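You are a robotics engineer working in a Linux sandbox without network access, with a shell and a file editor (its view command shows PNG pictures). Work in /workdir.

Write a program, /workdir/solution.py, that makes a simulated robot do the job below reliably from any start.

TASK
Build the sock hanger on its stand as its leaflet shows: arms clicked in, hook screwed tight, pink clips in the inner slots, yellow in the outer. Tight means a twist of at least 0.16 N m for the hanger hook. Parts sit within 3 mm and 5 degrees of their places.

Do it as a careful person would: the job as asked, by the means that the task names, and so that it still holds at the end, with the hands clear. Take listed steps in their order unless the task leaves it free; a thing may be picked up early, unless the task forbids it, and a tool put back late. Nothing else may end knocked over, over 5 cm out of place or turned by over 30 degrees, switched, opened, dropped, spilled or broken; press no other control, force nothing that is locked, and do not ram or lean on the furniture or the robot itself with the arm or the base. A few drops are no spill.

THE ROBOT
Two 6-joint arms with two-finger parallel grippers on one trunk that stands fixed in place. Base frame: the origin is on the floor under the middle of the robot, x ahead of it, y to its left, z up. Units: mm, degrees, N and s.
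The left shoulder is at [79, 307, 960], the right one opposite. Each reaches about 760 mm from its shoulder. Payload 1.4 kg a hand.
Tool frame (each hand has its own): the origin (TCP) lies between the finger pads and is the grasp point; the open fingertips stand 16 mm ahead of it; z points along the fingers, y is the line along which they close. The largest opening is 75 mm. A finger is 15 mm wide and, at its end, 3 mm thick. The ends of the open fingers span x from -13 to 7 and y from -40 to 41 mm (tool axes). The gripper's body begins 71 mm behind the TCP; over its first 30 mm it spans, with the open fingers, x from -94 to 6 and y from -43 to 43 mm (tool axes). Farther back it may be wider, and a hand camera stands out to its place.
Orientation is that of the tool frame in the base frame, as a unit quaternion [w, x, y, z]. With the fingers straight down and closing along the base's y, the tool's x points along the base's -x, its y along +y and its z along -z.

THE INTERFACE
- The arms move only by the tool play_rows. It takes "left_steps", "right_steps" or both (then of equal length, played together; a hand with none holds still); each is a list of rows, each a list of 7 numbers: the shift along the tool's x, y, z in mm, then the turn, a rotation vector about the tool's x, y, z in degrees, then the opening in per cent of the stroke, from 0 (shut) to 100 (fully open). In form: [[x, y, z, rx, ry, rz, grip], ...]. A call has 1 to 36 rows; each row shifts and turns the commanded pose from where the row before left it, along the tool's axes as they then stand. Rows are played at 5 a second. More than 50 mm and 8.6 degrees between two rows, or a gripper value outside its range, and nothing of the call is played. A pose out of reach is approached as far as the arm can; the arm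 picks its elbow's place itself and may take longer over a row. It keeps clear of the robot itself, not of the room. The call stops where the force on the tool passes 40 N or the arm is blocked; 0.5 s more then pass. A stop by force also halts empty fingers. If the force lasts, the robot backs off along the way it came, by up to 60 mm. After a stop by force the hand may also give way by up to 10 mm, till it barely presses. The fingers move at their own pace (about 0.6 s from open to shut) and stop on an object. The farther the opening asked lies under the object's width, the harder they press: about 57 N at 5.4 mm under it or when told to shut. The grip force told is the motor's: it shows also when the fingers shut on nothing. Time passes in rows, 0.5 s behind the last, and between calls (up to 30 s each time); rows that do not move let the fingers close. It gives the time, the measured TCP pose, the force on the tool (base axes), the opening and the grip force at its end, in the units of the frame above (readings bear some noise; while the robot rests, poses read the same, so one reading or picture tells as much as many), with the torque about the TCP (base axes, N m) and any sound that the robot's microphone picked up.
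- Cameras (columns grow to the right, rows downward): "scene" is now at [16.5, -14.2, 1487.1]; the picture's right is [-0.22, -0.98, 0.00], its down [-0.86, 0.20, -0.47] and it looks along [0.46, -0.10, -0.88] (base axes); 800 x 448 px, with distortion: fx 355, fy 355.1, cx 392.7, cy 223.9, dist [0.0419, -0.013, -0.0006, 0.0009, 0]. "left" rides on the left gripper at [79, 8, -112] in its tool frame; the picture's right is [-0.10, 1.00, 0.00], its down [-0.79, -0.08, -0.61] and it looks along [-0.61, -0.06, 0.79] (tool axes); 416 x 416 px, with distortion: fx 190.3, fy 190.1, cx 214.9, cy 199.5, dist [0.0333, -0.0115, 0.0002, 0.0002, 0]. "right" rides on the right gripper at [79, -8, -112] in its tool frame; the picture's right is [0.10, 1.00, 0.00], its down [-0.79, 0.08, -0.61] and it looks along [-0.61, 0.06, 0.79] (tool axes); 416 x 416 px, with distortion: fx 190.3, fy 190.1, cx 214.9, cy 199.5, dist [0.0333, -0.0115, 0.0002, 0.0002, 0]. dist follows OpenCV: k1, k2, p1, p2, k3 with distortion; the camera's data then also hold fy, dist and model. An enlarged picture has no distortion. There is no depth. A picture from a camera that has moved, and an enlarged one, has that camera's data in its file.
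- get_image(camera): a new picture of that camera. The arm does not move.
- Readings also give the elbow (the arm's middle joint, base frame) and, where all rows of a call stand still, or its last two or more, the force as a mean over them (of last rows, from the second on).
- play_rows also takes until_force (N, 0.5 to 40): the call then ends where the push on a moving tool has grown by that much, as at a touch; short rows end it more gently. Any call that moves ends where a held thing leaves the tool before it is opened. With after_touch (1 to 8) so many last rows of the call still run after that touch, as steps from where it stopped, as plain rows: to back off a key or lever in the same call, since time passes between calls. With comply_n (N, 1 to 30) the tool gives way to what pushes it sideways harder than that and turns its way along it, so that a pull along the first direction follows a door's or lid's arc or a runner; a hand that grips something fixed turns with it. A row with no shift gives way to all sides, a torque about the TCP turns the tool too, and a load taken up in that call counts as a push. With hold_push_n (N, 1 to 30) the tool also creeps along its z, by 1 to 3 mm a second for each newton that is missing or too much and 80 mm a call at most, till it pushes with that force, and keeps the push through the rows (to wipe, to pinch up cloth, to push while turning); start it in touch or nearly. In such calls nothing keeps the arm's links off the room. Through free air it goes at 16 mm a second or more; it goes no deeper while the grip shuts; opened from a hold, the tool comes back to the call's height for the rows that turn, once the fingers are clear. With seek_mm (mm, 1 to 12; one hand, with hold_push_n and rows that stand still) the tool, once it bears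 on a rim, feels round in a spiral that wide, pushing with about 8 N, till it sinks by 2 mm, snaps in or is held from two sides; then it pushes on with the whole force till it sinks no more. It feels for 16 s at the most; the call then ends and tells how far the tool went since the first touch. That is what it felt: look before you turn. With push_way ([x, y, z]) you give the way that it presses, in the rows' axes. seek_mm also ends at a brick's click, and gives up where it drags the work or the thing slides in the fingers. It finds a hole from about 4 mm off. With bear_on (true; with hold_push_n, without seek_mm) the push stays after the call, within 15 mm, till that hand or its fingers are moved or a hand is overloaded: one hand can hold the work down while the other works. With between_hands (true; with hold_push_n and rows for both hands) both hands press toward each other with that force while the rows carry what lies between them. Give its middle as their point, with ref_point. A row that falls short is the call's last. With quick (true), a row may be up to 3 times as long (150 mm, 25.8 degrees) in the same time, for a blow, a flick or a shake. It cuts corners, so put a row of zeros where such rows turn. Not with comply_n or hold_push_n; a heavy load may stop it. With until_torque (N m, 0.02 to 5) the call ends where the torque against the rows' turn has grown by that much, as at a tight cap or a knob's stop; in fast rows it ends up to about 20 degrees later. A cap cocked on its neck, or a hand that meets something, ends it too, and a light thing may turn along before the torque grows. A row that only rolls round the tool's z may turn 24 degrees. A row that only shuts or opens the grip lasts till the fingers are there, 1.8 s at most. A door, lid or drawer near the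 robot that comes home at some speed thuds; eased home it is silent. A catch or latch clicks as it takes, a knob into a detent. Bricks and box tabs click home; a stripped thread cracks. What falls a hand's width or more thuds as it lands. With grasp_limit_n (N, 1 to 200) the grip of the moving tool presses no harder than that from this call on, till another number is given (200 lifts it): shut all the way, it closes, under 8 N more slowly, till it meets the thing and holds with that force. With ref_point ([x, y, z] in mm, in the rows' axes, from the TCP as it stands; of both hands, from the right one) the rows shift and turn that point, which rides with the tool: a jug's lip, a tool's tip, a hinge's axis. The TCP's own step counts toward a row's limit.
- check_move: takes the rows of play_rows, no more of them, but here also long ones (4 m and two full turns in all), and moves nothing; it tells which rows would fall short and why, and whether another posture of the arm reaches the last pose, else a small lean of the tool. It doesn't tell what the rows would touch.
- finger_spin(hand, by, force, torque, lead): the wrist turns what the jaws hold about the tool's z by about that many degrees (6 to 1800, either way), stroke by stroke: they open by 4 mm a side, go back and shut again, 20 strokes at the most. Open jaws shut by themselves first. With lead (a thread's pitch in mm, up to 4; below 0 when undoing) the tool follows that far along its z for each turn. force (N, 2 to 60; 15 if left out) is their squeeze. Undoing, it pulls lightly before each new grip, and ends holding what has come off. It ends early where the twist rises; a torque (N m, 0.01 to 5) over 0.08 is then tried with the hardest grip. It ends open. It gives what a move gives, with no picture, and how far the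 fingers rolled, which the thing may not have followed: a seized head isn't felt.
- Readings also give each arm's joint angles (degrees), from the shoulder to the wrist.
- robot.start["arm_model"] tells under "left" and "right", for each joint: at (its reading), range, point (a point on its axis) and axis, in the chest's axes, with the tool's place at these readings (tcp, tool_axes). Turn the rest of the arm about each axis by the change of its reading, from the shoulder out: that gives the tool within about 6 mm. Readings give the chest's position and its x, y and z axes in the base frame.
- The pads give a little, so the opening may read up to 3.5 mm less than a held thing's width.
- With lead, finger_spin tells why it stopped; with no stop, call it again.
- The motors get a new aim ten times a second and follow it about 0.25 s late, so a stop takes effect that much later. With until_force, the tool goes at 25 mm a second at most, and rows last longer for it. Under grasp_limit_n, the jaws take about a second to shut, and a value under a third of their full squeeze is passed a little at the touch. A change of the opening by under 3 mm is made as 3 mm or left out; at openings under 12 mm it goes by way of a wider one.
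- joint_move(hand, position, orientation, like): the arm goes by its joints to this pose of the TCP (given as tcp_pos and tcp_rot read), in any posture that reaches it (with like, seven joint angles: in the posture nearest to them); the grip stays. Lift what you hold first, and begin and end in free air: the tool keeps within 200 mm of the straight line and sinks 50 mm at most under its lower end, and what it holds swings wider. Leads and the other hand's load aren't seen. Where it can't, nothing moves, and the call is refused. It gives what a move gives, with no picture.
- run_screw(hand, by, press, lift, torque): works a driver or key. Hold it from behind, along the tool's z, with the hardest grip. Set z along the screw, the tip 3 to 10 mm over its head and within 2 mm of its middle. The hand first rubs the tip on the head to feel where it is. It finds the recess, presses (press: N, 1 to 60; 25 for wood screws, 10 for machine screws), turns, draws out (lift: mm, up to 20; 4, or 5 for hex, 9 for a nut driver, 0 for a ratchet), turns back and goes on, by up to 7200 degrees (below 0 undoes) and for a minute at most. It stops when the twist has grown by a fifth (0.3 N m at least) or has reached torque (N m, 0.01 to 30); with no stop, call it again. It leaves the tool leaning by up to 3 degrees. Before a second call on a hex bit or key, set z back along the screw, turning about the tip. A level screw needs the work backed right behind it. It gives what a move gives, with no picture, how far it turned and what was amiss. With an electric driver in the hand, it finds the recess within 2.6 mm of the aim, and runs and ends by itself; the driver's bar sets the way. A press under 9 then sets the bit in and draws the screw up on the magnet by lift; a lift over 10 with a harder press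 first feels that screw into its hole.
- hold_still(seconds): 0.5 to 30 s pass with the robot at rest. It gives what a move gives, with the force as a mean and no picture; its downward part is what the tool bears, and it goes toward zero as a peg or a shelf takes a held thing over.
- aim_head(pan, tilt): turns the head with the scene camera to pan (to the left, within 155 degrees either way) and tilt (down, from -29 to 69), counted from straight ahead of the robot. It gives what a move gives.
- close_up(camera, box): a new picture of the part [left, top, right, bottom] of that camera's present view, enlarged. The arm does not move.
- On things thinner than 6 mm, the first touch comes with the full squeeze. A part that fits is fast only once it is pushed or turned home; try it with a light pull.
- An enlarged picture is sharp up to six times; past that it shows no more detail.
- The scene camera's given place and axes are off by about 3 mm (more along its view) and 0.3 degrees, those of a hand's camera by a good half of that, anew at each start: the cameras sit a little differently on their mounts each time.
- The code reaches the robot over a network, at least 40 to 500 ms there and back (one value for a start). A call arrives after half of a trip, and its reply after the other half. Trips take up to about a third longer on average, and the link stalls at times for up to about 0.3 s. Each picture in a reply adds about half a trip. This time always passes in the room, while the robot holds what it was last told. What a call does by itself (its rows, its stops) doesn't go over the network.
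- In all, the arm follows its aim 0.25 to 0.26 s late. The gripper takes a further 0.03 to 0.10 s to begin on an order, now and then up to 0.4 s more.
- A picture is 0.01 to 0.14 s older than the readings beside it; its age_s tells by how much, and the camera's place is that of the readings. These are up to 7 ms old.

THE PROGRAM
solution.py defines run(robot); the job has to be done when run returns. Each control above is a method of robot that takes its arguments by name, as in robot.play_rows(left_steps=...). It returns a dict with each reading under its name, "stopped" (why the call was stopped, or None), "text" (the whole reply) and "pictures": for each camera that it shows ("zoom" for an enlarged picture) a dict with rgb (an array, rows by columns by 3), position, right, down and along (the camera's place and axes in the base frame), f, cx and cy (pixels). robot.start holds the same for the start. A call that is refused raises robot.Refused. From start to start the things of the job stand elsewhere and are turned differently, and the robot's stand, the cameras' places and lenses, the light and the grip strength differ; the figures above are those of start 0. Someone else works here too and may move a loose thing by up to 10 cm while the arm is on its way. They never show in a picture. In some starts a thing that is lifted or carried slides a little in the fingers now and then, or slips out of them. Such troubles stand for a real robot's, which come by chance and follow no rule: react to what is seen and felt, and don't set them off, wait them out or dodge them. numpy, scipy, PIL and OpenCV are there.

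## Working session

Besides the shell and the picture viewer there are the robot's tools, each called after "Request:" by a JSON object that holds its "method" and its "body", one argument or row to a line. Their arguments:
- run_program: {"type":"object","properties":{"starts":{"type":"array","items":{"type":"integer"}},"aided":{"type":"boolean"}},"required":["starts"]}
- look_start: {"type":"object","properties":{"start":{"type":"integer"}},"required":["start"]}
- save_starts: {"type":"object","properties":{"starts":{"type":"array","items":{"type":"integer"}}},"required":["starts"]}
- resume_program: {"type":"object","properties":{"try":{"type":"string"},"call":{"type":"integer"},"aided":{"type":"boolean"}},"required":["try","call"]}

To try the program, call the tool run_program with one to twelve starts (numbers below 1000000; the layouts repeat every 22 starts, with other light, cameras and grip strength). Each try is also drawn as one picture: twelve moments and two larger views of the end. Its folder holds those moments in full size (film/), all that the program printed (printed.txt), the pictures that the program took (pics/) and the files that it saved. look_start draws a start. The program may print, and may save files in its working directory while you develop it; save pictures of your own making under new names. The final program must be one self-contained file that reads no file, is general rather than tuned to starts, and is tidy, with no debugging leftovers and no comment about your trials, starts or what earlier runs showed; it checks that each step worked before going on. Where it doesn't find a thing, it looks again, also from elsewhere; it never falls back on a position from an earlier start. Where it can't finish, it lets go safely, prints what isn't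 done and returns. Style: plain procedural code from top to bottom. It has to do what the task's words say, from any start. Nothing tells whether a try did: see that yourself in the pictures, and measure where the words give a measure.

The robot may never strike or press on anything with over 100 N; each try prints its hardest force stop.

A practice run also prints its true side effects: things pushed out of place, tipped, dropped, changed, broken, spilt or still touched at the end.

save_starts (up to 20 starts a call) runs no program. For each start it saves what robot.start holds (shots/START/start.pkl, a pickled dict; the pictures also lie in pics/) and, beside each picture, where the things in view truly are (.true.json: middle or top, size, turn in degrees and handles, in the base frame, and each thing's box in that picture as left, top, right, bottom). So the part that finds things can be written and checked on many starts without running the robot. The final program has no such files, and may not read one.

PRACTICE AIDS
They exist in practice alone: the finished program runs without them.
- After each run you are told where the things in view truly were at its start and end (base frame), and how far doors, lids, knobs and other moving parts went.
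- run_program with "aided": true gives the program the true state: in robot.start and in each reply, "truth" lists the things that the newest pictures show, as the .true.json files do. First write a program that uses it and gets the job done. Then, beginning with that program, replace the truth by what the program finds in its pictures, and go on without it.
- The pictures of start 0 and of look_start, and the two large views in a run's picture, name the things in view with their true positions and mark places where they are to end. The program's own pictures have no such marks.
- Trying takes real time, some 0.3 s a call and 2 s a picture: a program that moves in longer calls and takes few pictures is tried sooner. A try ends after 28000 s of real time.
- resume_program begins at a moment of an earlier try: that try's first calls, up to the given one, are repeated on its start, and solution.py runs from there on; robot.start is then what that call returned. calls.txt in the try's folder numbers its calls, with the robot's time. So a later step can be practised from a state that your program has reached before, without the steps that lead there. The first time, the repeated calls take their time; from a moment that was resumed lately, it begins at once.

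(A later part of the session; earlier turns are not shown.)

```bash
cd /workdir; cat src/10_geom* src/20_shape* src/25_kit*
```

```text
import functools
import heapq
import itertools

import cv2
import numpy as np
from scipy.optimize import least_squares
from scipy.spatial import ConvexHull
from scipy.spatial.transform import Rotation

HANDS = ("left", "right")
SIDE = {"left": 1, "right": -1}
UP = np.array([0.0, 0.0, 1.0])
EYE = np.eye(4)


# ---------------------------------------------------------------- frames

def rot(vector):
    return cv2.Rodrigues(np.radians(np.asarray(vector, float)))[0]


def rotvec(frame):
    return np.degrees(Rotation.from_matrix(frame[:3, :3]).as_rotvec())


def pose(place=(0, 0, 0), turn=(0, 0, 0)):
    """A 4 x 4 frame from a place and a rotation vector (degrees) or matrix."""
    frame = np.eye(4)
    frame[:3, 3] = place
    frame[:3, :3] = turn if np.ndim(turn) == 2 else rot(turn)
    return frame


def spin(angle, place=(0, 0, 0)):
    return pose(place, (0, 0, angle))


def inv(frame):
    return pose(-frame[:3, :3].T @ frame[:3, 3], frame[:3, :3].T)


def apply(frame, points):
    return np.asarray(points, float) @ frame[:3, :3].T + frame[:3, 3]


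def nudged(frame, step):
    return frame @ pose(step[:3], step[3:6])


def between(first, second):
    """The step (shift and turn, in the first frame's axes) from one frame to the other."""
    step = inv(first) @ second
    return np.r_[step[:3, 3], rotvec(step)]


def raised(frame, height):
    return pose((0, 0, height)) @ frame


def backed(tool, distance):
    """A tool's pose drawn up by a distance, in the plane between its fingers."""
    return pose(unit(UP - tool[:3, 1] * tool[2, 1]) * distance) @ tool


def swung(frame, axis, angle):
    """A frame turned clockwise about the upright through a point."""
    return spin(-angle, axis) @ pose(-axis) @ frame


def size(vector):
    return float(np.linalg.norm(vector))


def unit(vector):
    return np.asarray(vector, float) / size(vector)


def bearing(vector):
    return float(np.degrees(np.arctan2(vector[1], vector[0])))


def turn_onto(way, goal):
    """The least turn that takes one direction onto another."""
    axis = np.cross(way, goal)
    return unit(axis if size(axis) > 1e-6 else (1, 0, 0)) * np.degrees(np.arctan2(size(axis), np.dot(way, goal)))


def lean(frame):
    return float(np.degrees(np.arccos(np.clip(frame[2, 2], -1, 1))))


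def wrap(angle, period=360):
    return (angle + period / 2) % period - period / 2


def tool_pose(place, heading, tilt):
    """Fingers down, leaning by tilt toward the heading; the camera trails behind them."""
    return pose(place, rot((0, 0, heading)) @ rot((0, -tilt, 0)) @ np.diag([-1.0, 1, -1]))


# ---------------------------------------------------------------- the robot's arms

JOINT_LOW = np.array([-148, -88, 28, -88, 2, -118.0])
JOINT_HIGH = np.array([173, 118, 175, 88, 178, 118.0])
FLANGE = pose((-44, 0, -166.3), np.diag([-1.0, 1, -1]))


def shoulder(hand):
    return np.array([60, 300 * SIDE[hand], 960.0])


def links(hand, q):
    """The frames of the six joints and of the tool."""
    s = SIDE[hand]
    frames = [spin(-s * q[0], shoulder(hand))]
    for place, turn in (((20, 0, 0), (0, q[1], 0)), ((0, 0, 264), (0, q[2] - 90, 0)),
                        ((245, 0, 60), (0, q[3] - 90, 0)), ((0, 0, -74), (s * (q[4] - 90), 0, 0)),
                        ((0, 0, 0), (0, 0, s * q[5]))):
        frames.append(frames[-1] @ pose(place, turn))
    return frames + [frames[-1] @ FLANGE]


def joints_for(hand, tool, longest=None):
    """The joint angles for one pose or many. Out of reach, the elbow's angle falls below its limit;
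    with longest, the wrist is drawn in to that distance from the shoulder instead."""
    s = SIDE[hand]
    wrist = tool @ inv(FLANGE)
    x, y, z = np.moveaxis(wrist[..., :3, 3] - shoulder(hand), -1, 0)
    swing = np.arctan2(y, x)
    ahead = wrist[..., 0, :3] * np.cos(swing)[..., None] + wrist[..., 1, :3] * np.sin(swing)[..., None]
    aside = wrist[..., 1, :3] * np.cos(swing)[..., None] - wrist[..., 0, :3] * np.sin(swing)[..., None]
    pitch = np.arctan2(ahead[..., 2], wrist[..., 2, 2])
    out, up = np.hypot(x, y) - 20 + 74 * np.sin(pitch), z + 74 * np.cos(pitch)
    upper, fore = 264, np.hypot(245, 60)
    span = np.clip(np.hypot(out, up), 30, longest or upper + fore - 1e-6)
    short = 0 if longest else np.maximum(0, np.hypot(out, up) - span) / 50
    q2 = np.arctan2(out, up) - np.arccos((upper ** 2 + span ** 2 - fore ** 2) / (2 * upper * span))
    q3 = np.arccos((span ** 2 - upper ** 2 - fore ** 2) / (2 * upper * fore)) + np.arctan2(60, 245)
    return np.degrees(np.stack([-s * swing, q2, q3 - short, pitch - q2 - q3 + np.pi,
                                np.pi / 2 - s * np.arcsin(np.clip(aside[..., 2], -1, 1)),
                                s * np.arctan2(aside[..., 0], aside[..., 1])], -1))


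def sag(hand, q):
    """How far the arm's own weight bends its joints."""
    frames = links(hand, q)
    masses = [(1.2, apply(frames[1], (0, 0, 140))), (1.0, apply(frames[2], (130, 0, 50))),
              (0.4, apply(frames[3], (0, 0, -50))), (0.8, apply(frames[5], (0, 0, -60)))]
    bends = np.zeros(6)
    for j, axis, softness in ((1, 1, 0.04), (2, 1, 0.06), (3, 1, 0.53), (4, 0, 1.5 * SIDE[hand])):
        arm = sum(mass * (place - frames[j][:3, 3]) for mass, place in masses[j - 1:]) * 0.00981
        bends[j] = softness * (arm[0] * frames[j][1, axis] - arm[1] * frames[j][0, axis])
    return bends


def read_pose(reply, hand):
    w, x, y, z = reply[hand + "_tcp_rot"]
    return pose(reply[hand + "_tcp_pos"], Rotation.from_quat([x, y, z, w]).as_matrix())


# ---------------------------------------------------------------- cameras

def camera_pose(picture):
    u, _, v = np.linalg.svd(np.array([picture["right"], picture["down"], picture["along"]], float).T)
    return pose(picture["position"], u @ v)


def pixels(picture, points):
    """Where points, given in the camera's frame, show in the picture."""
    points = np.atleast_2d(points)
    x, y = points[:, 0] / points[:, 2], points[:, 1] / points[:, 2]
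    if "dist" in picture:
        k1, k2, p1, p2, k3 = picture["dist"]
        r = np.minimum(x * x + y * y, 2.5)
        g = 1 + k1 * r + k2 * r * r + k3 * r ** 3
        x, y = x * g + 2 * p1 * x * y + p2 * (r + 2 * x * x), y * g + p1 * (r + 2 * y * y) + 2 * p2 * x * y
    return np.c_[picture["f"] * x + picture["cx"], picture.get("fy", picture["f"]) * y + picture["cy"]]


def rays(picture, spots):
    """Directions, in the camera's frame, through spots of the picture."""
    lens = np.array([[picture["f"], 0, picture["cx"]], [0, picture.get("fy", picture["f"]), picture["cy"]], [0, 0, 1.0]])
    flat = cv2.undistortPoints(np.array(spots, float).reshape(-1, 1, 2), lens, np.array(picture.get("dist", [0] * 5), float))
    return np.c_[flat[:, 0], np.ones(len(flat))]


def on_level(picture, spots, height):
    """The places at a height that show at spots of a picture; "eye" is its camera's frame."""
    eye = picture["eye"]
    ways = rays(picture, spots) @ eye[:3, :3].T
    return eye[:3, 3] + ways * ((height - eye[2, 3]) / np.minimum(ways[:, 2:], -0.01))


def spots_of(picture, places):
    """The pixels of a picture, or of its border, at which places of the base frame show."""
    points = apply(inv(picture["eye"]), places).clip((-np.inf, -np.inf, 1), None)
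    return np.round(pixels(picture, points)).clip(0, np.array(picture["rgb"].shape[1::-1]) - 1).astype(int)


def shades_at(picture, spots):
    return picture["rgb"][spots[:, 1], spots[:, 0]] + 1.0

# ---------------------------------------------------------------- shapes
# A shape is (edges, solids). A row of edges holds a point, the edge's direction, the normals
# of its two faces and whether these belong to one curved face. A solid is a set of half spaces.

def solid(points):
    return np.unique(ConvexHull(np.asarray(points, float)).equations.round(5), axis=0)


def column(outline, bottom, top):
    return [(x, y, z) for x, y in outline for z in (bottom, top)]


def circle(radius, count=48):
    angle = np.arange(count) * 2 * np.pi / count
    return np.c_[radius * np.cos(angle), radius * np.sin(angle)]


def oblong(x0, x1, y0, y1):
    return [(x0, y0), (x1, y0), (x1, y1), (x0, y1)]


def edge(start, end, first, second, curved=False):
    start, end = np.array(start, float), np.array(end, float)
    count = max(1, round(size(end - start) / 1.2))
    return [[*(start + (end - start) * (i + 0.5) / count), *unit(end - start), *first, *second, curved]
            for i in range(count)]


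def prism(outline, bottom, top, lid=True, foot=True, sides=True):
    corners = np.array(outline, float)
    runs = np.roll(corners, -1, 0) - corners
    normals = [unit((run[1], -run[0], 0)) for run in runs]
    rows = []
    for i, (a, b) in enumerate(zip(corners, corners + runs)):
        if lid:
            rows += edge((*a, top), (*b, top), UP, normals[i])
        if foot:
            rows += edge((*a, bottom), (*b, bottom), -UP, normals[i])
        if sides:
            rows += edge((*a, bottom), (*a, top), normals[i - 1], normals[i], normals[i - 1] @ normals[i] > 0.85)
    return np.array(rows)


def slab(outline, bottom, top, **which):
    return prism(outline, bottom, top, **which), [solid(column(outline, bottom, top))]


def drum(radius, bottom, top, count=48, **which):
    return prism(circle(radius, count), bottom, top, **which), [solid(column(circle(radius, 16), bottom, top))]


def placed(shape, frame):
    edges = shape[0].copy()
    edges[:, :3] = apply(frame, edges[:, :3])
    for k in (3, 6, 9):
        edges[:, k:k + 3] = edges[:, k:k + 3] @ frame[:3, :3].T
    back = inv(frame)
    return edges, [s @ back for s in shape[1]]


def joined(*shapes):
    return np.vstack([s[0] for s in shapes]), [part for s in shapes for part in s[1]]


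def hub_shape():
    """Origin: the middle of the hub's top face; the pockets lie at multiples of 60 degrees."""
    mouth = prism(oblong(14.8, 33.3, -6.35, 6.35), -1, 0, foot=False, sides=False)
    mouth[:, 9:12] = UP
    return joined(drum(38, -17.7, 0, 96), drum(12, 0, 9.7, foot=False), drum(3, 9.7, 20.5, 24, foot=False, lid=False),
                  *[placed((mouth, []), spin(60 * k)) for k in range(6)])


def stand_shape():
    return joined(drum(42, -89.3, -81.4, 96), drum(32.5, -26.6, -17.7, 64, lid=False),
                  drum(12, -81.4, -26.6, lid=False, foot=False))


def arm_shape():
    """Origin: on the hub's axis, level with the bar's underside; x runs outward."""
    def slot(x):
        return [(x - 11, -6), (x - 11, -12), (x - 5.5, -12), (x - 2.55, -7), (x - 2.55, 2.55), (x + 2.55, 2.55),
                (x + 2.55, -7), (x + 5.5, -12), (x + 11, -12)]
    outline = ([(15, -6)] + slot(76) + [(87, -6)] + slot(125)
               + [(136, 9), (114, 9), (114, 6), (87, 6), (87, 9), (65, 9), (65, 6), (15, 6)])
    peg, point = oblong(15, 33, -6, 6), oblong(16.5, 31.5, -4.5, 4.5)
    edges = np.vstack([prism(outline, 0, 9), prism(peg, -8.7, 0, lid=False, foot=False),
                       prism(point, -10.3, 0, lid=False, sides=False)])
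    solids = [solid(column(oblong(15, 73.4, -6, 6), 0, 9)), solid(column(oblong(78.6, 122.4, -6, 6), 0, 9)),
              solid(column(peg, -8.7, 0) + column(point, -10.3, 0))]
    for x in (76, 125):
        solids.append(solid(column(oblong(x - 11, x + 11, 2.55, 9), 0, 9)))
        solids += [solid(column([(x + s * 11, -12), (x + s * 5.5, -12), (x + s * 2.55, -7), (x + s * 2.55, 9),
                                 (x + s * 11, 9)], 0, 9)) for s in (1, -1)]
    return edges, solids


def bevel(radius, bottom, top):
    """The upper rim of a chamfer."""
    rim = prism(circle(radius, 32), bottom, top, foot=False, sides=False)
    rim[:, 9:12] = (rim[:, 9:12] + UP) / np.sqrt(2)
    return rim, [solid(column(circle(radius, 16), bottom, top))]


def hook_shape():
    """Origin: the middle of the collar's underside; the open side of the loop faces x."""
    bore = prism(circle(5.5, 32), 0, 1, lid=False, sides=False)
    bore[:, 9:12] = -UP
    parts = [drum(18.95, 0, 12.5), bevel(15.45, 12.5, 15.9), (bore, [])]
    for a, b in zip(WIRE, WIRE[1:]):
        way = unit(b - a)
        parts.append(placed(drum(4, 0, size(b - a), 16, lid=False, foot=False),
                            pose(a, np.c_[np.cross((0, 1, 0), way), (0, 1, 0), way])))
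    return joined(*parts)


def clip_shape():
    """Origin: the middle of the head's underside; x runs along the crossbar."""
    outline = [(1.7, -47.4), (0.3, -53), (0.3, -74), (3.85, -74), (6.2, -62.5), (5.75, -49.4), (8.85, -23.4), (6.1, -23.4)]
    edges = prism(outline, -4.85, 4.85)
    solids = [solid(column(part, -4.85, 4.85)) for part in ([outline[0]] + outline[5:], outline[:6])]
    leg = placed((edges[(edges[:, 0] > 1.69) | (edges[:, 1] < -73.9)], solids), pose(turn=(90, 0, 0)))
    return joined(drum(6.5, 0, 10.7, 32), bevel(5, 10.7, 12.25), drum(1.8, -19.6, 0, 16, lid=False, foot=False),
                  slab(oblong(-8.6, 8.6, -2.5, 2.5), -23.9, -19.6), leg, placed(leg, spin(180)))


def block_shape():
    """Origin: the middle of the underside; the holes stand in two rows along y."""
    mouth = prism(oblong(-8.65, 8.65, -5.8, 5.8), 29, 30, foot=False, sides=False)
    mouth[:, 9:12] = UP
    return joined(slab(oblong(-40, 40, -130, 130), 0, 30), *[placed((mouth, []), pose((*hole[:2, 3], 0))) for hole in HOLES])


def depth_in(points, solids):
    """How far each point is outside of the solids; inside it is below zero."""
    return np.min([(points @ planes[:, :3].T + planes[:, 3]).max(1) for planes in solids], axis=0)


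def cloud(shape, gap):
    """Points spread through a shape's bulk."""
    corners = shape[0][:, :3]
    grid = np.stack(np.meshgrid(*[np.linspace(a + 0.2, b - 0.2, int((b - a) / gap) + 2)
                                  for a, b in zip(corners.min(0), corners.max(0))]), -1).reshape(-1, 3)
    return grid[depth_in(grid, shape[1]) < 0]


def hand_parts(opening):
    """The corners of the two fingers, the gripper's body, its motor and its camera, in the tool's frame."""
    outline = [(5.5, 16, 2.8), (-6, 16, 2.8), (6, -11, 8), (-30, -11, 8), (8, -62, 26), (-90, -62, 26), (-75, -45, 18)]
    fingers = [[(x, s * (opening / 2 + y), z) for x, z, thick in outline for y in (0, thick)] for s in (1, -1)]
    return fingers + [column(oblong(-94, 8, -45, 45), -100, -62), column(circle(36, 12) - (44, 0), -200, -100),
                      apply(pose((79, 0, -112), (0, -37.7, 0)), column(oblong(-15, 15, -23, 23), -28, 2)),
                      column(oblong(-8, 79, -12, 12), -140, -130)]


def skin(corners, gap):
    """Points spread over the faces of a convex body."""
    corners, points = np.array(corners, float), []
    for a, b, c in corners[ConvexHull(corners).simplices]:
        n = int(2 * max(size(b - a), size(c - a), size(c - b)) / gap) + 1
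        points += [a + (b - a) * i / n + (c - a) * j / n for i in range(n + 1) for j in range(n + 1 - i)]
    points = np.array(points)
    return np.vstack([corners, points[np.unique(np.round(points / gap), axis=0, return_index=True)[1]]])


def fingertip_shape(opening):
    """The fingertips' outline as the hand's own camera sees it."""
    line = np.array([(-17.2, 0.06, 3.2), (-5.9, 0.12, 16), (5.1, 0.12, 15.65), (5.1, 2.8, 15.45), (5.1, 7.5, -10.8)])
    lines = [(line + (0, opening / 2, 0)) * (1, s, 1) for s in (1, -1)]
    return np.array([row for line in lines for a, b in zip(line, line[1:]) for row in edge(a, b, UP, -UP)]), []


WIRE = np.array([(0, 0, 16), (0, 0, 26), (-1.9, 0, 31)]
                + [(18 * np.cos(a), 0, 54 + 18 * np.sin(a)) for a in np.radians(np.linspace(223, -3, 11))])
HOLES = [pose((x, y, 80.5)) for x in (-22, 22) for y in range(-110, 111, 44)]
LEAFLET_FACE = pose(turn=(60, 0, 0))
LEAFLET = placed(slab(oblong(-210, 210, 0, 297), -1, 0, foot=False, sides=False), LEAFLET_FACE)
LEAFLET_POINTS = apply(LEAFLET_FACE, np.stack(np.meshgrid(np.arange(-216, 217, 4), np.arange(0, 305, 4), [0]), -1).reshape(-1, 3))
HUB, STAND, ARM, HOOK, CLIP, BLOCK = hub_shape(), stand_shape(), arm_shape(), hook_shape(), clip_shape(), block_shape()



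# ---------------------------------------------------------------- the parts of the kit
# rests: a part's frames over a spot of the table, one for each way in which it can lie there.
# grips: the tool's frames in the part's frame, by heading and tilt; fine tells which leave the part untouched.
# stretches: spots where an odd grip or a fingertip can move a part that lies awkwardly; it is thin across its axis "long".

TABLE, HUB_TOP = 720.0, 809.5
TILTS = np.arange(-160, 161, 5)
ODD_THICK, ODD_WIDE = (3, 17), 30


def resting(shape, middle, up, height=0):
    frame = pose(turn=turn_onto(up, UP)) @ pose(-np.array(middle))
    return raised(frame, height - apply(frame, shape[0][:, :3])[:, 2].min())


def part(shape, middle, ups, gap=1.6):
    return dict(shape=shape, bulk=cloud(shape, gap), points=cloud(shape, 2.2 * gap), middle=np.array(middle, float),
                rests=[resting(shape, middle, up[:3], *up[3:]) for up in ups])


def tumbled(kit, axis, rolls):
    """A part's frames where it has fallen on other things, with its long axis sloping or lifted off the table."""
    slopes = [(slope, 0) for slope in range(-60, 61, 12)] + list(itertools.product(range(-24, 25, 12), (15, 30, 45, 100)))
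    return [resting(kit["shape"], kit["middle"], np.roll(rot((roll, 0, 0)) @ rot((0, slope, 0)) @ UP, axis), height)
            for roll in rolls for slope, height in slopes]


def pinch(spot, heading, tilt):
    """The tool's pose with the fingertips' middle on a spot, but no part of them over 5.5 mm below it."""
    tool = tool_pose(spot, heading, tilt) @ pose((0, 0, -12))
    return raised(tool, max(0, spot[2] - 5.5 - apply(tool, [(5.5, 0, 16), (-6, 0, 16)])[:, 2].min()))


def untouched(points, tools, width, margin=0):
    """For each of the tool's poses, whether the hand, opened so wide, is clear of some points."""
    solids = [solid(corners) for corners in hand_parts(width)]
    return np.array([min(depth_in(p, solids[:2]).min(), depth_in(p, solids[2:]).min() - 4) > margin
                     for p in (apply(inv(tool), points) for tool in tools)], bool)


def grips(shape, spot, headings, thick, wide):
    """Grips on a spot where the part is so thick; the fingers come so wide apart."""
    frames = np.array([[pinch(spot, heading, tilt) for tilt in TILTS] for heading in headings])
    return dict(grips=frames, fine=np.array([untouched(shape[0][::4, :3], row, thick + 0.8) for row in frames]),
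                spot=np.array(spot, float), thick=(thick - 4, thick + 1.5), wide=wide)


def squared(kind, grip):
    """An odd grip as it is once the part has turned its flat sides to the pads."""
    across = grip[:3, 1] * (1 - KIT[kind]["long"])
    pad = apply(grip, (0, 0, 12))
    return pose(pad, turn_onto(grip[:3, 1], across if kind == "hook" else across * (abs(across) == abs(across).max()))) @ pose(-pad) @ grip


KIT = dict(arm=dict(part(ARM, (75, 0, 0), [(0, 0, 1, 7.2), (-0.098, 0, 1), (0, 0, -1), (0, 1, 0), (0, -1, 0)]),
                    **grips(ARM, (27, 0, 8.3), (0, 180), 12, 28),
                    stretches=[(x, 0, 4.5) for x in (21, 40, 56, 84, 100, 118, 131)], long=EYE[0, :3]),
           hook=dict(part(HOOK, (0, 0, 10), [(0, 0, 1), (0.29, -0.94, -0.19), (0.29, 0.94, -0.19)]),
                     **grips(HOOK, (0, 0, 8.2), range(0, 360, 10), 38, 64), stretches=[(0, 0, 6), (0, 0, 71.5)], long=EYE[0, :3]),
           pink=dict(part(CLIP, (0, 0, -30), [(0, 1, -0.02), (1, 0, -0.07)]),
                     **grips(CLIP, (0, 0, 8.2), range(0, 360, 5), 13, 28), stretches=[(0, 0, z) for z in (5, -38, -52, -66)], long=UP),
           block=part(BLOCK, (0, 0, 0), [(0, 0, 1)], 3.5))
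KIT["yellow"] = KIT["pink"]
FALLEN = dict(arm=tumbled(KIT["arm"], 0, range(0, 360, 45)), hook=tumbled(KIT["hook"], 2, range(0, 360, 30)),
              pink=tumbled(KIT["pink"], 2, range(0, 180, 45)), yellow=tumbled(KIT["pink"], 2, range(0, 180, 45)))
COUNTS = dict(arm=6, hook=1, pink=6, yellow=6)
HUB_POINTS = cloud(joined(HUB, STAND), 1.8)
```

```bash
cd /workdir; cat src/30_fit* src/40_move* src/50_start*
```

```text
# ---------------------------------------------------------------- fitting shapes to pictures
# "view" is a shape's frame in the camera's frame; "cover" lists solids, in the camera's frame, that may hide it.

def hidden(points, eye, solids, margin):
    hit = np.zeros(len(points), bool)
    ways = eye - points
    for planes in solids:
        depth, rate = points @ planes[:, :3].T + planes[:, 3] - margin, ways @ planes[:, :3].T
        cross = -depth / np.where(rate == 0, 1e-9, rate)
        hit |= np.where(rate < 0, cross, 0).max(1).clip(0) < np.where(rate >= 0, cross, 1).min(1).clip(None, 1)
    return hit


def in_sight(picture, shape, view, cover=(), border=4):
    """The edge points that should show: their rows, spots and normals in the picture."""
    edges = shape[0]
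    eye = inv(view)[:3, 3]
    ways = eye - edges[:, :3]
    ways /= np.linalg.norm(ways, axis=1)[:, None]
    a, b = (ways * edges[:, 6:9]).sum(1), (ways * edges[:, 9:12]).sum(1)
    points = apply(view, edges[:, :3])
    rows = np.flatnonzero(((a * b < 0) | ((edges[:, 12] == 0) & (np.minimum(a, b) > 0.15))) & (points[:, 2] > 20))
    spots = pixels(picture, points[rows])
    rows = rows[((spots > border) & (spots < np.array(picture["rgb"].shape[1::-1]) - border)).all(1)]
    rows = rows[~hidden(edges[rows, :3], eye, shape[1], -0.15)]
    rows = rows[~hidden(points[rows], np.zeros(3), cover, 1.0)]
    spots = pixels(picture, points[rows])
    along = pixels(picture, apply(view, edges[rows, :3] + 0.3 * edges[rows, 3:6])) - spots
    length = np.linalg.norm(along, axis=1)
    plain = length * points[rows, 2] > 0.06 * picture["f"]
    return rows[plain], spots[plain], (along[plain] / length[plain, None])[:, ::-1] * (-1, 1)


def toned(picture):
    """The picture smoothed, with its dark parts lifted."""
    if "toned" not in picture:
        picture["toned"] = 14 * np.sqrt(cv2.GaussianBlur(picture["rgb"].astype(np.float32), (0, 0), 0.8) + 20)
    return picture["toned"]


def nearest_edges(picture, spots, normals, span):
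    """How far along its normal each spot is from an edge of the picture, and that edge's weight."""
    steps = np.arange(-span - 1, span + 1.01, 0.5)
    profile = 0
    for side in (-1.5, 0, 1.5):
        grid = ((spots + side * normals[:, ::-1] * (1, -1))[:, None] + steps[None, :, None] * normals[:, None]).astype(np.float32)
        profile = profile + cv2.remap(toned(picture), grid[..., 0], grid[..., 1], cv2.INTER_LINEAR, borderMode=cv2.BORDER_REPLICATE) / 3
    slope, steps = np.linalg.norm(profile[:, 2:] - profile[:, :-2], axis=2), steps[1:-1]
    peaks = (slope[:, 1:-1] >= slope[:, :-2]) & (slope[:, 1:-1] > slope[:, 2:])
    merit = peaks * np.minimum(slope[:, 1:-1], 18) * np.exp(-(steps[1:-1] / span) ** 2)
    i, j = np.arange(len(spots)), merit.argmax(1) + 1
    a, b, c = slope[i, j - 1], slope[i, j], slope[i, j + 1]
    offsets = steps[j] + np.clip(0.25 * (a - c) / np.minimum(a - 2 * b + c, -1e-6), -0.5, 0.5)
    return offsets, np.clip((b - 2) / 8, 0, 1) * (merit.max(1) > 0)


def refine(picture, shape, view, cover=(), give=(10, 10, 10, 6, 6, 6), spans=(8, 6, 4, 3, 2, 2)):
    """Pulls a shape onto the picture's edges; give is how far (mm, degrees) it may be from view.

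    Returns the new view, the share of its edges found, their count and the fit's information matrix."""
    step, stiffness = np.zeros(6), np.diag(1 / np.array(give, float) ** 2)
    for span in spans:
        now = nudged(view, step)
        rows, spots, normals = in_sight(picture, shape, now, cover)
        if len(rows) < 12:
            return dict(view=view, share=0.0, count=0, info=np.zeros((6, 6)))
        offsets, weights = nearest_edges(picture, spots, normals, span)
        points = shape[0][rows, :3]
        slopes = np.array([((pixels(picture, apply(nudged(view, step + d), points)) - spots) * normals).sum(1) / 0.01
                           for d in np.eye(6) * 0.01]).T
        change, scale = np.zeros(6), max(0.5, span / 4)
        for k in range(8):
            trust = 0.3 * weights / (1 + ((slopes @ change - offsets) / (scale * (3 if k < 2 else 1))) ** 2)
            info = slopes.T @ (slopes * trust[:, None])
            change = np.linalg.solve(info + stiffness, slopes.T @ (trust * offsets) - stiffness @ step)
        step = step + change
    share = float(np.mean((abs(slopes @ change - offsets) < 1.2) & (weights > 0.15)))
    return dict(view=nudged(view, step), share=share, count=len(rows), info=info)


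def edge_maps(picture, shrink):
    """For eight directions, how plainly the shrunk picture has an edge across each."""
    key = ("maps", shrink)
    if key not in picture:
        small = cv2.resize(toned(picture), None, fx=1 / shrink, fy=1 / shrink, interpolation=cv2.INTER_AREA)
        dx, dy = cv2.Sobel(small, cv2.CV_32F, 1, 0) / 4, cv2.Sobel(small, cv2.CV_32F, 0, 1) / 4
        slope = np.array([np.linalg.norm(dx * np.cos(a) + dy * np.sin(a), axis=2) for a in np.arange(8) * np.pi / 8], np.float32)
        plain = np.clip((slope - 2 * np.roll(slope, 4, 0) - 2) / 25, 0, 1)
        picture[key] = np.array([cv2.GaussianBlur(m, (0, 0), 1.0) for m in plain - 0.5 * plain.mean(0)])
    return picture[key]


def slide(picture, shape, view, cover, reach, shrink):
    """The best of all sideways shifts of a view, up to reach pixels: its merit and the shifted view."""
    rows, spots, normals = in_sight(picture, shape, view, cover, -reach / 2)
    if len(rows) < 12:
        return -1.0, view
    pick = np.linspace(0, len(rows) - 1, min(len(rows), 240)).astype(int)
    n = int(reach / shrink) + 1
    maps = np.pad(edge_maps(picture, shrink), ((0, 0), (2 * n + 2,) * 2, (2 * n + 2,) * 2))
    cells = np.round((spots[pick] + 0.5) / shrink - 0.5).astype(int) + n + 2
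    ways = np.round(np.arctan2(normals[pick, 1], normals[pick, 0]) * 8 / np.pi).astype(int) % 8
    merit = sum(maps[k, y:y + 2 * n + 1, x:x + 2 * n + 1] for k, (x, y) in zip(ways, cells)) / len(pick)
    shift = (np.array(np.unravel_index(merit.argmax(), merit.shape)[::-1]) - n) * shrink
    middle = apply(view, shape[0][rows, :3]).mean(0)
    way = rays(picture, pixels(picture, middle) + shift)[0]
    return float(merit.max() * np.sqrt(len(rows))), pose(unit(way) * size(middle) - middle) @ view


def search(picture, shape, views, reach, cover=(), give=(10, 10, 10, 6, 6, 6), grain=1.2):
    """The best fit among several guessed views, each of which may be off sideways by reach (mm)."""
    scale = picture["f"] / apply(views[0], shape[0][:, :3].mean(0))[2]
    shrink = int(np.clip(round(grain * scale), 1, 8))
    tries = sorted((slide(picture, shape, v, cover, reach * scale, shrink) for v in views), key=lambda t: -t[0])
    spans = [s for s in (12, 8, 6, 4) if s <= 2 * shrink + 2] + [3, 3, 2, 2]
    fits = [refine(picture, shape, view, cover, give, spans) for _, view in tries[:2 + len(tries) // 8]]
    return max(fits, key=lambda fit: (fit["share"] - 0.3) * fit["count"])


# ---------------------------------------------------------------- where the hands truly are
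# Each arm's errors: six joint offsets, the shoulder's shift (3) and lean (2), the camera's turn (3).

USUAL_ERRORS = np.array([0, 0, 0, 0, 0, 0, 2.1, 0, -2.2, 0, -1.0, 0, 0, 0])
ERROR_SPREAD = np.array([1, 0.6, 0.7, 2.5, 1.5, 2.5, 8, 5, 3, 0.15, 0.3, 0.15, 0.15, 0.15])
DEAD_BAND = np.array([0.05, 0.22, 0.1, 0.2, 0.23, 0.25])

now = {}


class Trouble(Exception):
    """A step that did not work out."""


def footing(hand, errors):
    return pose(shoulder(hand) + errors[6:9], (*errors[9:11], 0)) @ pose(-shoulder(hand))


def shifted(hand, tool, change, bend=0):
    """A tool's pose after a small change of the joints' angles, to which their sag is added so many times."""
    q = joints_for(hand, tool)
    return links(hand, q + change + bend * sag(hand, q))[-1] @ inv(links(hand, q)[-1]) @ tool


def true_pose(hand, reading, errors=None):
    errors = now["errors"][hand] if errors is None else errors
    return footing(hand, errors) @ shifted(hand, reading, errors[:6], 1)


def reading_for(hand, tool):
    """What the motors will read when the tool is truly at this pose."""
    errors = now["errors"][hand]
    return shifted(hand, inv(footing(hand, errors)) @ tool, -errors[:6], -1)


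def reserve(hand, tool):
    """Degrees left to a joint's limit or mm to the trunk, for one pose or many; below zero it is out of reach."""
    errors = now["errors"][hand]
    q = joints_for(hand, inv(footing(hand, errors)) @ tool) - errors[:6]
    ahead = (tool[..., 0, :] @ np.array([(-44, 0, -166, 1), (-44, 0, -100, 1), (79, 0, -112, 1)]).T - (240, 246, 188)).min(-1)
    return np.minimum(np.minimum(q - JOINT_LOW, JOINT_HIGH - q).min(-1), ahead)


def where(hand):
    return true_pose(hand, read_pose(now["reply"], hand))


def mount(hand, errors=None):
    """The hand's camera in its tool's frame."""
    return now["mount"][hand] @ pose(turn=(now["errors"][hand] if errors is None else errors)[11:14])


def learn_from(hand, fit):
    """Adds a sight of the hub to what is known of an arm's errors."""
    noise = np.linalg.inv(fit["info"] + 1e-6 * np.eye(6)) + np.diag([0.6, 0.6, 0.4, 0.07, 0.07, 0.12]) ** 2
    sights = now["sights"][hand]
    sights.append((read_pose(now["reply"], hand), fit["view"], now["hub"], np.linalg.cholesky(np.linalg.inv(noise)).T))

    def misses(errors):
        return np.concatenate([weigh @ between(view, inv(true_pose(hand, reading, errors) @ mount(hand, errors)) @ hub)
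                               for reading, view, hub, weigh in sights])

    errors = now["errors"][hand]
    slopes = np.array([(misses(errors + d) - misses(errors)) / 0.01 for d in np.eye(14) * 0.01]).T
    for _ in range(4):
        miss = misses(errors)
        trust = np.repeat(1 / (1 + (miss.reshape(-1, 6) ** 2).sum(1) / 25), 6) if len(sights) > 3 else np.ones(len(miss))
        errors = errors - np.linalg.solve(slopes.T @ (slopes * trust[:, None]) + np.diag(ERROR_SPREAD ** -2.0),
                                          slopes.T @ (trust * miss) + (errors - USUAL_ERRORS) / ERROR_SPREAD ** 2)
    now["errors"][hand] = errors


# ---------------------------------------------------------------- moving

def opening(hand):
    return now["reply"][hand + "_opening"]


def force(hand):
    return np.array(now["reply"][hand + "_wrist_force"], float)


def play(hand, steps, **options):
    """Plays steps (tool axes) and tells whether all of them were played."""
    rows = [[*map(float, step), float(np.clip(now["width"][hand] / 0.75, 0, 100))] for step in steps]
    for i in range(0, len(rows), 36):
        now["reply"] = now["robot"].play_rows(**{hand + "_steps": rows[i:i + 36]}, **options)
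        if "left the tool" in str(now["reply"]["stopped"]):
            now["holding"] = None
            raise Trouble("a part slipped out of the %s hand" % hand)
        if now["reply"]["stopped"] or "out of reach" in now["reply"]["text"]:
            return False
    return True


def steps_along(start, poses, pace, turn):
    steps = []
    for end in poses:
        whole = between(start, end)
        count = max(1, int(np.ceil(max(size(whole[:3]) / pace, size(whole[3:]) / turn))))
        frames = [nudged(start, whole * i / count) for i in range(count + 1)]
        steps += [between(a, b) for a, b in zip(frames, frames[1:])]
        start = end
    return steps


def move(hand, *poses, pace=40, turn=8, rest=1, **options):
    """Takes the tool through true poses and tells whether it got there. The command leads each joint by its friction."""
    aims = [read_pose(now["reply"], hand)] + [reading_for(hand, p) for p in poses]
    q = joints_for(hand, np.array(aims))
    lead = np.clip(3 * (q[-1] - q[-2]), -DEAD_BAND, DEAD_BAND)
    start, aims[-1] = shifted(hand, aims[0], now["slack"][hand]), shifted(hand, aims[-1], lead)
    done = play(hand, steps_along(start, aims[1:], pace, turn) + [np.zeros(6)] * rest, **options)
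    lag = q[-1] - joints_for(hand, read_pose(now["reply"], hand))
    now["slack"][hand] = (lead + 0.5 * lag * (abs(lag).max() < 2.5)) * done
    return done or not now["reply"]["stopped"] and abs(between(where(hand), poses[-1])).max() < 4


def wind(hand, angle, **options):
    """Swings the tool clockwise about the hub's axis, in steps that do not strain against what it holds."""
    start, axis, count = where(hand), now["hub"][:3, 3], int(abs(angle) / 6) + 1
    aims = [reading_for(hand, swung(start, axis, angle * i / count)) for i in range(count + 1)]
    now["slack"][hand] = np.zeros(6)
    return play(hand, steps_along(aims[0], aims[1:], 40, 8) + [np.zeros(6)], **options)


def settle(hand, target, within=0.6, tries=5):
    """In free air: works off what the soft joints leave between the tool and its target."""
    for _ in range(tries):
        miss = between(where(hand), target)
        if size(miss[:3]) < within and size(miss[3:]) < within:
            break
        move(hand, target, pace=20)


def set_width(hand, width, rest=4, **options):
    now["width"][hand] = width
    play(hand, [np.zeros(6)] * rest, **options)


# ---------------------------------------------------------------- looking

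def close_up(camera, points, margin=6):
    """An enlarged picture that holds points given in the camera's frame."""
    lens = now["lens"][camera]
    frame = np.array(lens["rgb"].shape[1::-1], float)
    spots = pixels(lens, points[points[:, 2] > 20]).clip(0, frame)
    box = frame * np.clip(np.max((np.ptp(spots, axis=0) + 2 * margin) / frame), 1 / 6, 1)
    corner = np.clip((spots.min(0) + spots.max(0) - box) / 2, 0, frame - box)
    return now["robot"].close_up(camera=camera, box=[int(round(v)) for v in (*corner, *(corner + box))])["pictures"]["zoom"]


def eye_of(camera):
    return now["scene"] if camera == "scene" else where(camera) @ mount(camera)


def own_fingers(hand):
    return [solid(corners) @ mount(hand) for corners in hand_parts(opening(hand))[:3]]


def sight(camera, shape, guesses, reach, give, cover=(), focus=None):
    """Fits a shape near its guessed frames, off by up to reach (mm); cover lists solids in the base frame."""
    eye = eye_of(camera)
    views = [inv(eye) @ guess for guess in guesses]
    points = np.vstack([apply(view, shape[0][::5, :3] if focus is None else focus) for view in views])
    if np.median(points[:, 2]) < 40:
        return dict(frame=guesses[0], view=views[0], share=0.0, count=0, info=np.zeros((6, 6)))
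    picture = close_up(camera, points, 3 + reach * now["lens"][camera]["f"] / np.median(points[:, 2]))
    cover = [part @ eye for part in cover] + (own_fingers(camera) if camera in HANDS else [])
    fit = search(picture, shape, views, reach, cover, give)
    return dict(fit, frame=eye @ fit["view"], picture=picture, cover=cover)


# ---------------------------------------------------------------- getting ready

HEAD_VIEWS = ((0, 55), (10, 52), (0, 55), (-10, 52), (0, 55), (0, 45))


def rest_pose(hand):
    return tool_pose((250, 480 * SIDE[hand], 1010), 10 * SIDE[hand], 10)


def overhead(picture, height, cell):
    """The scene picture redrawn as a plan of the level at this height; rows run along x."""
    x, y = np.meshgrid(np.arange(150, 850, cell), np.arange(-520, 520, cell), indexing="ij")
    spots = pixels(picture, apply(inv(picture["eye"]), np.c_[x.ravel(), y.ravel(), np.full(x.size, height)]))
    spots = spots.reshape(*x.shape, 2).astype(np.float32)
    return cv2.remap(picture["rgb"], spots[..., 0], spots[..., 1], cv2.INTER_LINEAR), np.dstack([x, y])


def turn_head():
    """Turns the head to the next of its views of the table, and takes a picture."""
    pan, tilt = HEAD_VIEWS[now["views"] % len(HEAD_VIEWS)]
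    now["reply"], now["views"] = now["robot"].aim_head(pan=pan, tilt=tilt), now["views"] + 1
    picture = now["robot"].get_image(camera="scene")["pictures"]["scene"]
    now["scene"] = camera_pose(picture)
    return dict(picture, eye=now["scene"])


def lost(what):
    """The trouble that something is not seen; the next look for it is from elsewhere."""
    turn_head()
    return Trouble("%s is not seen" % what)


def find_hub(picture):
    """The hub's frame, if the scene picture shows it."""
    plan, places = overhead(picture, HUB_TOP, 2.0)
    x, y = np.meshgrid(np.arange(-22, 23) * 2.0, np.arange(-22, 23) * 2.0, indexing="ij")
    scores = []
    for yaw in range(0, 60, 10):
        angle, radius = np.radians(wrap(np.degrees(np.arctan2(y, x)) - yaw, 60)), np.hypot(x, y)
        face = (radius < 38) & ~((abs(radius * np.cos(angle) - 24) < 9.3) & (abs(radius * np.sin(angle)) < 6.4))
        scores.append(cv2.matchTemplate(plan.min(2).astype(np.float32), cv2.GaussianBlur(face.astype(np.float32), (0, 0), 1),
                                        cv2.TM_CCOEFF_NORMED))
    scores, shape = np.array(scores), joined(HUB, STAND)
    for _ in range(4):
        k, i, j = np.unravel_index(scores.argmax(), scores.shape)
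        scores[:, max(0, i - 15):i + 15, max(0, j - 15):j + 15] = -1
        view = inv(now["scene"]) @ spin(10 * k, (*places[i + 22, j + 22], HUB_TOP))
        fit = search(close_up("scene", apply(view, shape[0][:, :3])), shape, [view, view @ spin(5), view @ spin(-5)], 10,
                     give=(10, 10, 0.01, 0.01, 0.01, 6))
        hub = now["scene"] @ fit["view"]
        if fit["share"] > 0.55:
            way = hub[:3, 3] - now["scene"][:3, 3]
            return spin(bearing(hub[:3, 0]), hub[:3, 3] + way * (HUB_TOP - hub[2, 3]) / way[2])


def find_mount(hand):
    """Finds where the hand's camera sits from its picture of the open fingertips against the wall."""
    given = now["mount"][hand]
    for heading, tilt in ((0, 55), (-25, 62), (-10, 30)):
        move(hand, tool_pose((330, 480 * SIDE[hand], 1030), heading * SIDE[hand], tilt), rest=2)
        shape = fingertip_shape(opening(hand))
        picture = close_up(hand, apply(inv(given), shape[0][:, :3]), 12)
        fit = search(picture, shape, [pose((0, 0, d)) @ inv(given) for d in (-6, -3, 0, 3, 6)], 6,
                     give=(4, 4, 4, 0.05, 0.05, 0.05), grain=0.6)
        if fit["share"] > 0.8:
            now["mount"][hand] = pose(inv(fit["view"])[:3, 3], given[:3, :3])
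            return


def sight_hub(hand, reach, shape, cover=()):
    """Fits the hub in the hand's camera, where it may be off by reach (mm)."""
    view = inv(eye_of(hand)) @ now["hub"]
    picture = close_up(hand, apply(view, shape[0][:, :3]), 4 + reach * now["lens"][hand]["f"] / view[2, 3])
    give = np.array([1, 1, 1, 0.4, 0.4, 0.4]) * min(reach, 10)
    return search(picture, shape, [view], reach, own_fingers(hand) + list(cover), give)


def learn_arm(hand):
    """Views the hub from several postures to learn how the arm truly stands."""
    hub, shape = now["hub"][:3, 3], joined(HUB, STAND)
    outward = bearing(hub - shoulder(hand))
    for around, back, height, swing, tilt in ((0, 130, 130, 0, 20), (0, 70, 90, 25, 30), (25, 150, 90, 45, 0), (50, 100, 110, -10, 10),
                                              (-20, 90, 90, -20, 45), (-25, 160, 80, -45, -5), (-50, 110, 110, 5, 20)):
        way = outward + around
        target = tool_pose(hub + rot((0, 0, way)) @ (-back, 0, height), way + swing, tilt)
        while reserve(hand, target) < 8:
            target = pose(rot((0, 0, outward)) @ (-10, 0, 0)) @ target
        move(hand, target, rest=2)
        for reach in ((45, 4) if len(now["sights"][hand]) < 1 else (15,) if len(now["sights"][hand]) < 3 else (8,)):
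            fit = sight_hub(hand, reach, shape)
            if fit["share"] > 0.65:
                learn_from(hand, fit)
    move(hand, rest_pose(hand))
    if len(now["sights"][hand]) < 4:
        raise Trouble("the %s hand's camera does not make out the hub" % hand)


def get_ready():
    """Finds the hub, and by it how the hands and their cameras truly stand."""
    for hand in HANDS:
        find_mount(hand)
        move(hand, rest_pose(hand))
    for _ in HEAD_VIEWS:
        picture = now["overview"] = turn_head()
        now["hub"] = find_hub(picture)
        if now["hub"] is not None:
            break
    else:
        raise Trouble("the hub is not seen")
    u, v = spots_of(picture, now["hub"][:3, 3])[0]
    now["white"] = np.percentile(picture["rgb"][v - 10:v + 11, u - 10:u + 11], 85, axis=(0, 1))
    for hand in HANDS:
        learn_arm(hand)
```

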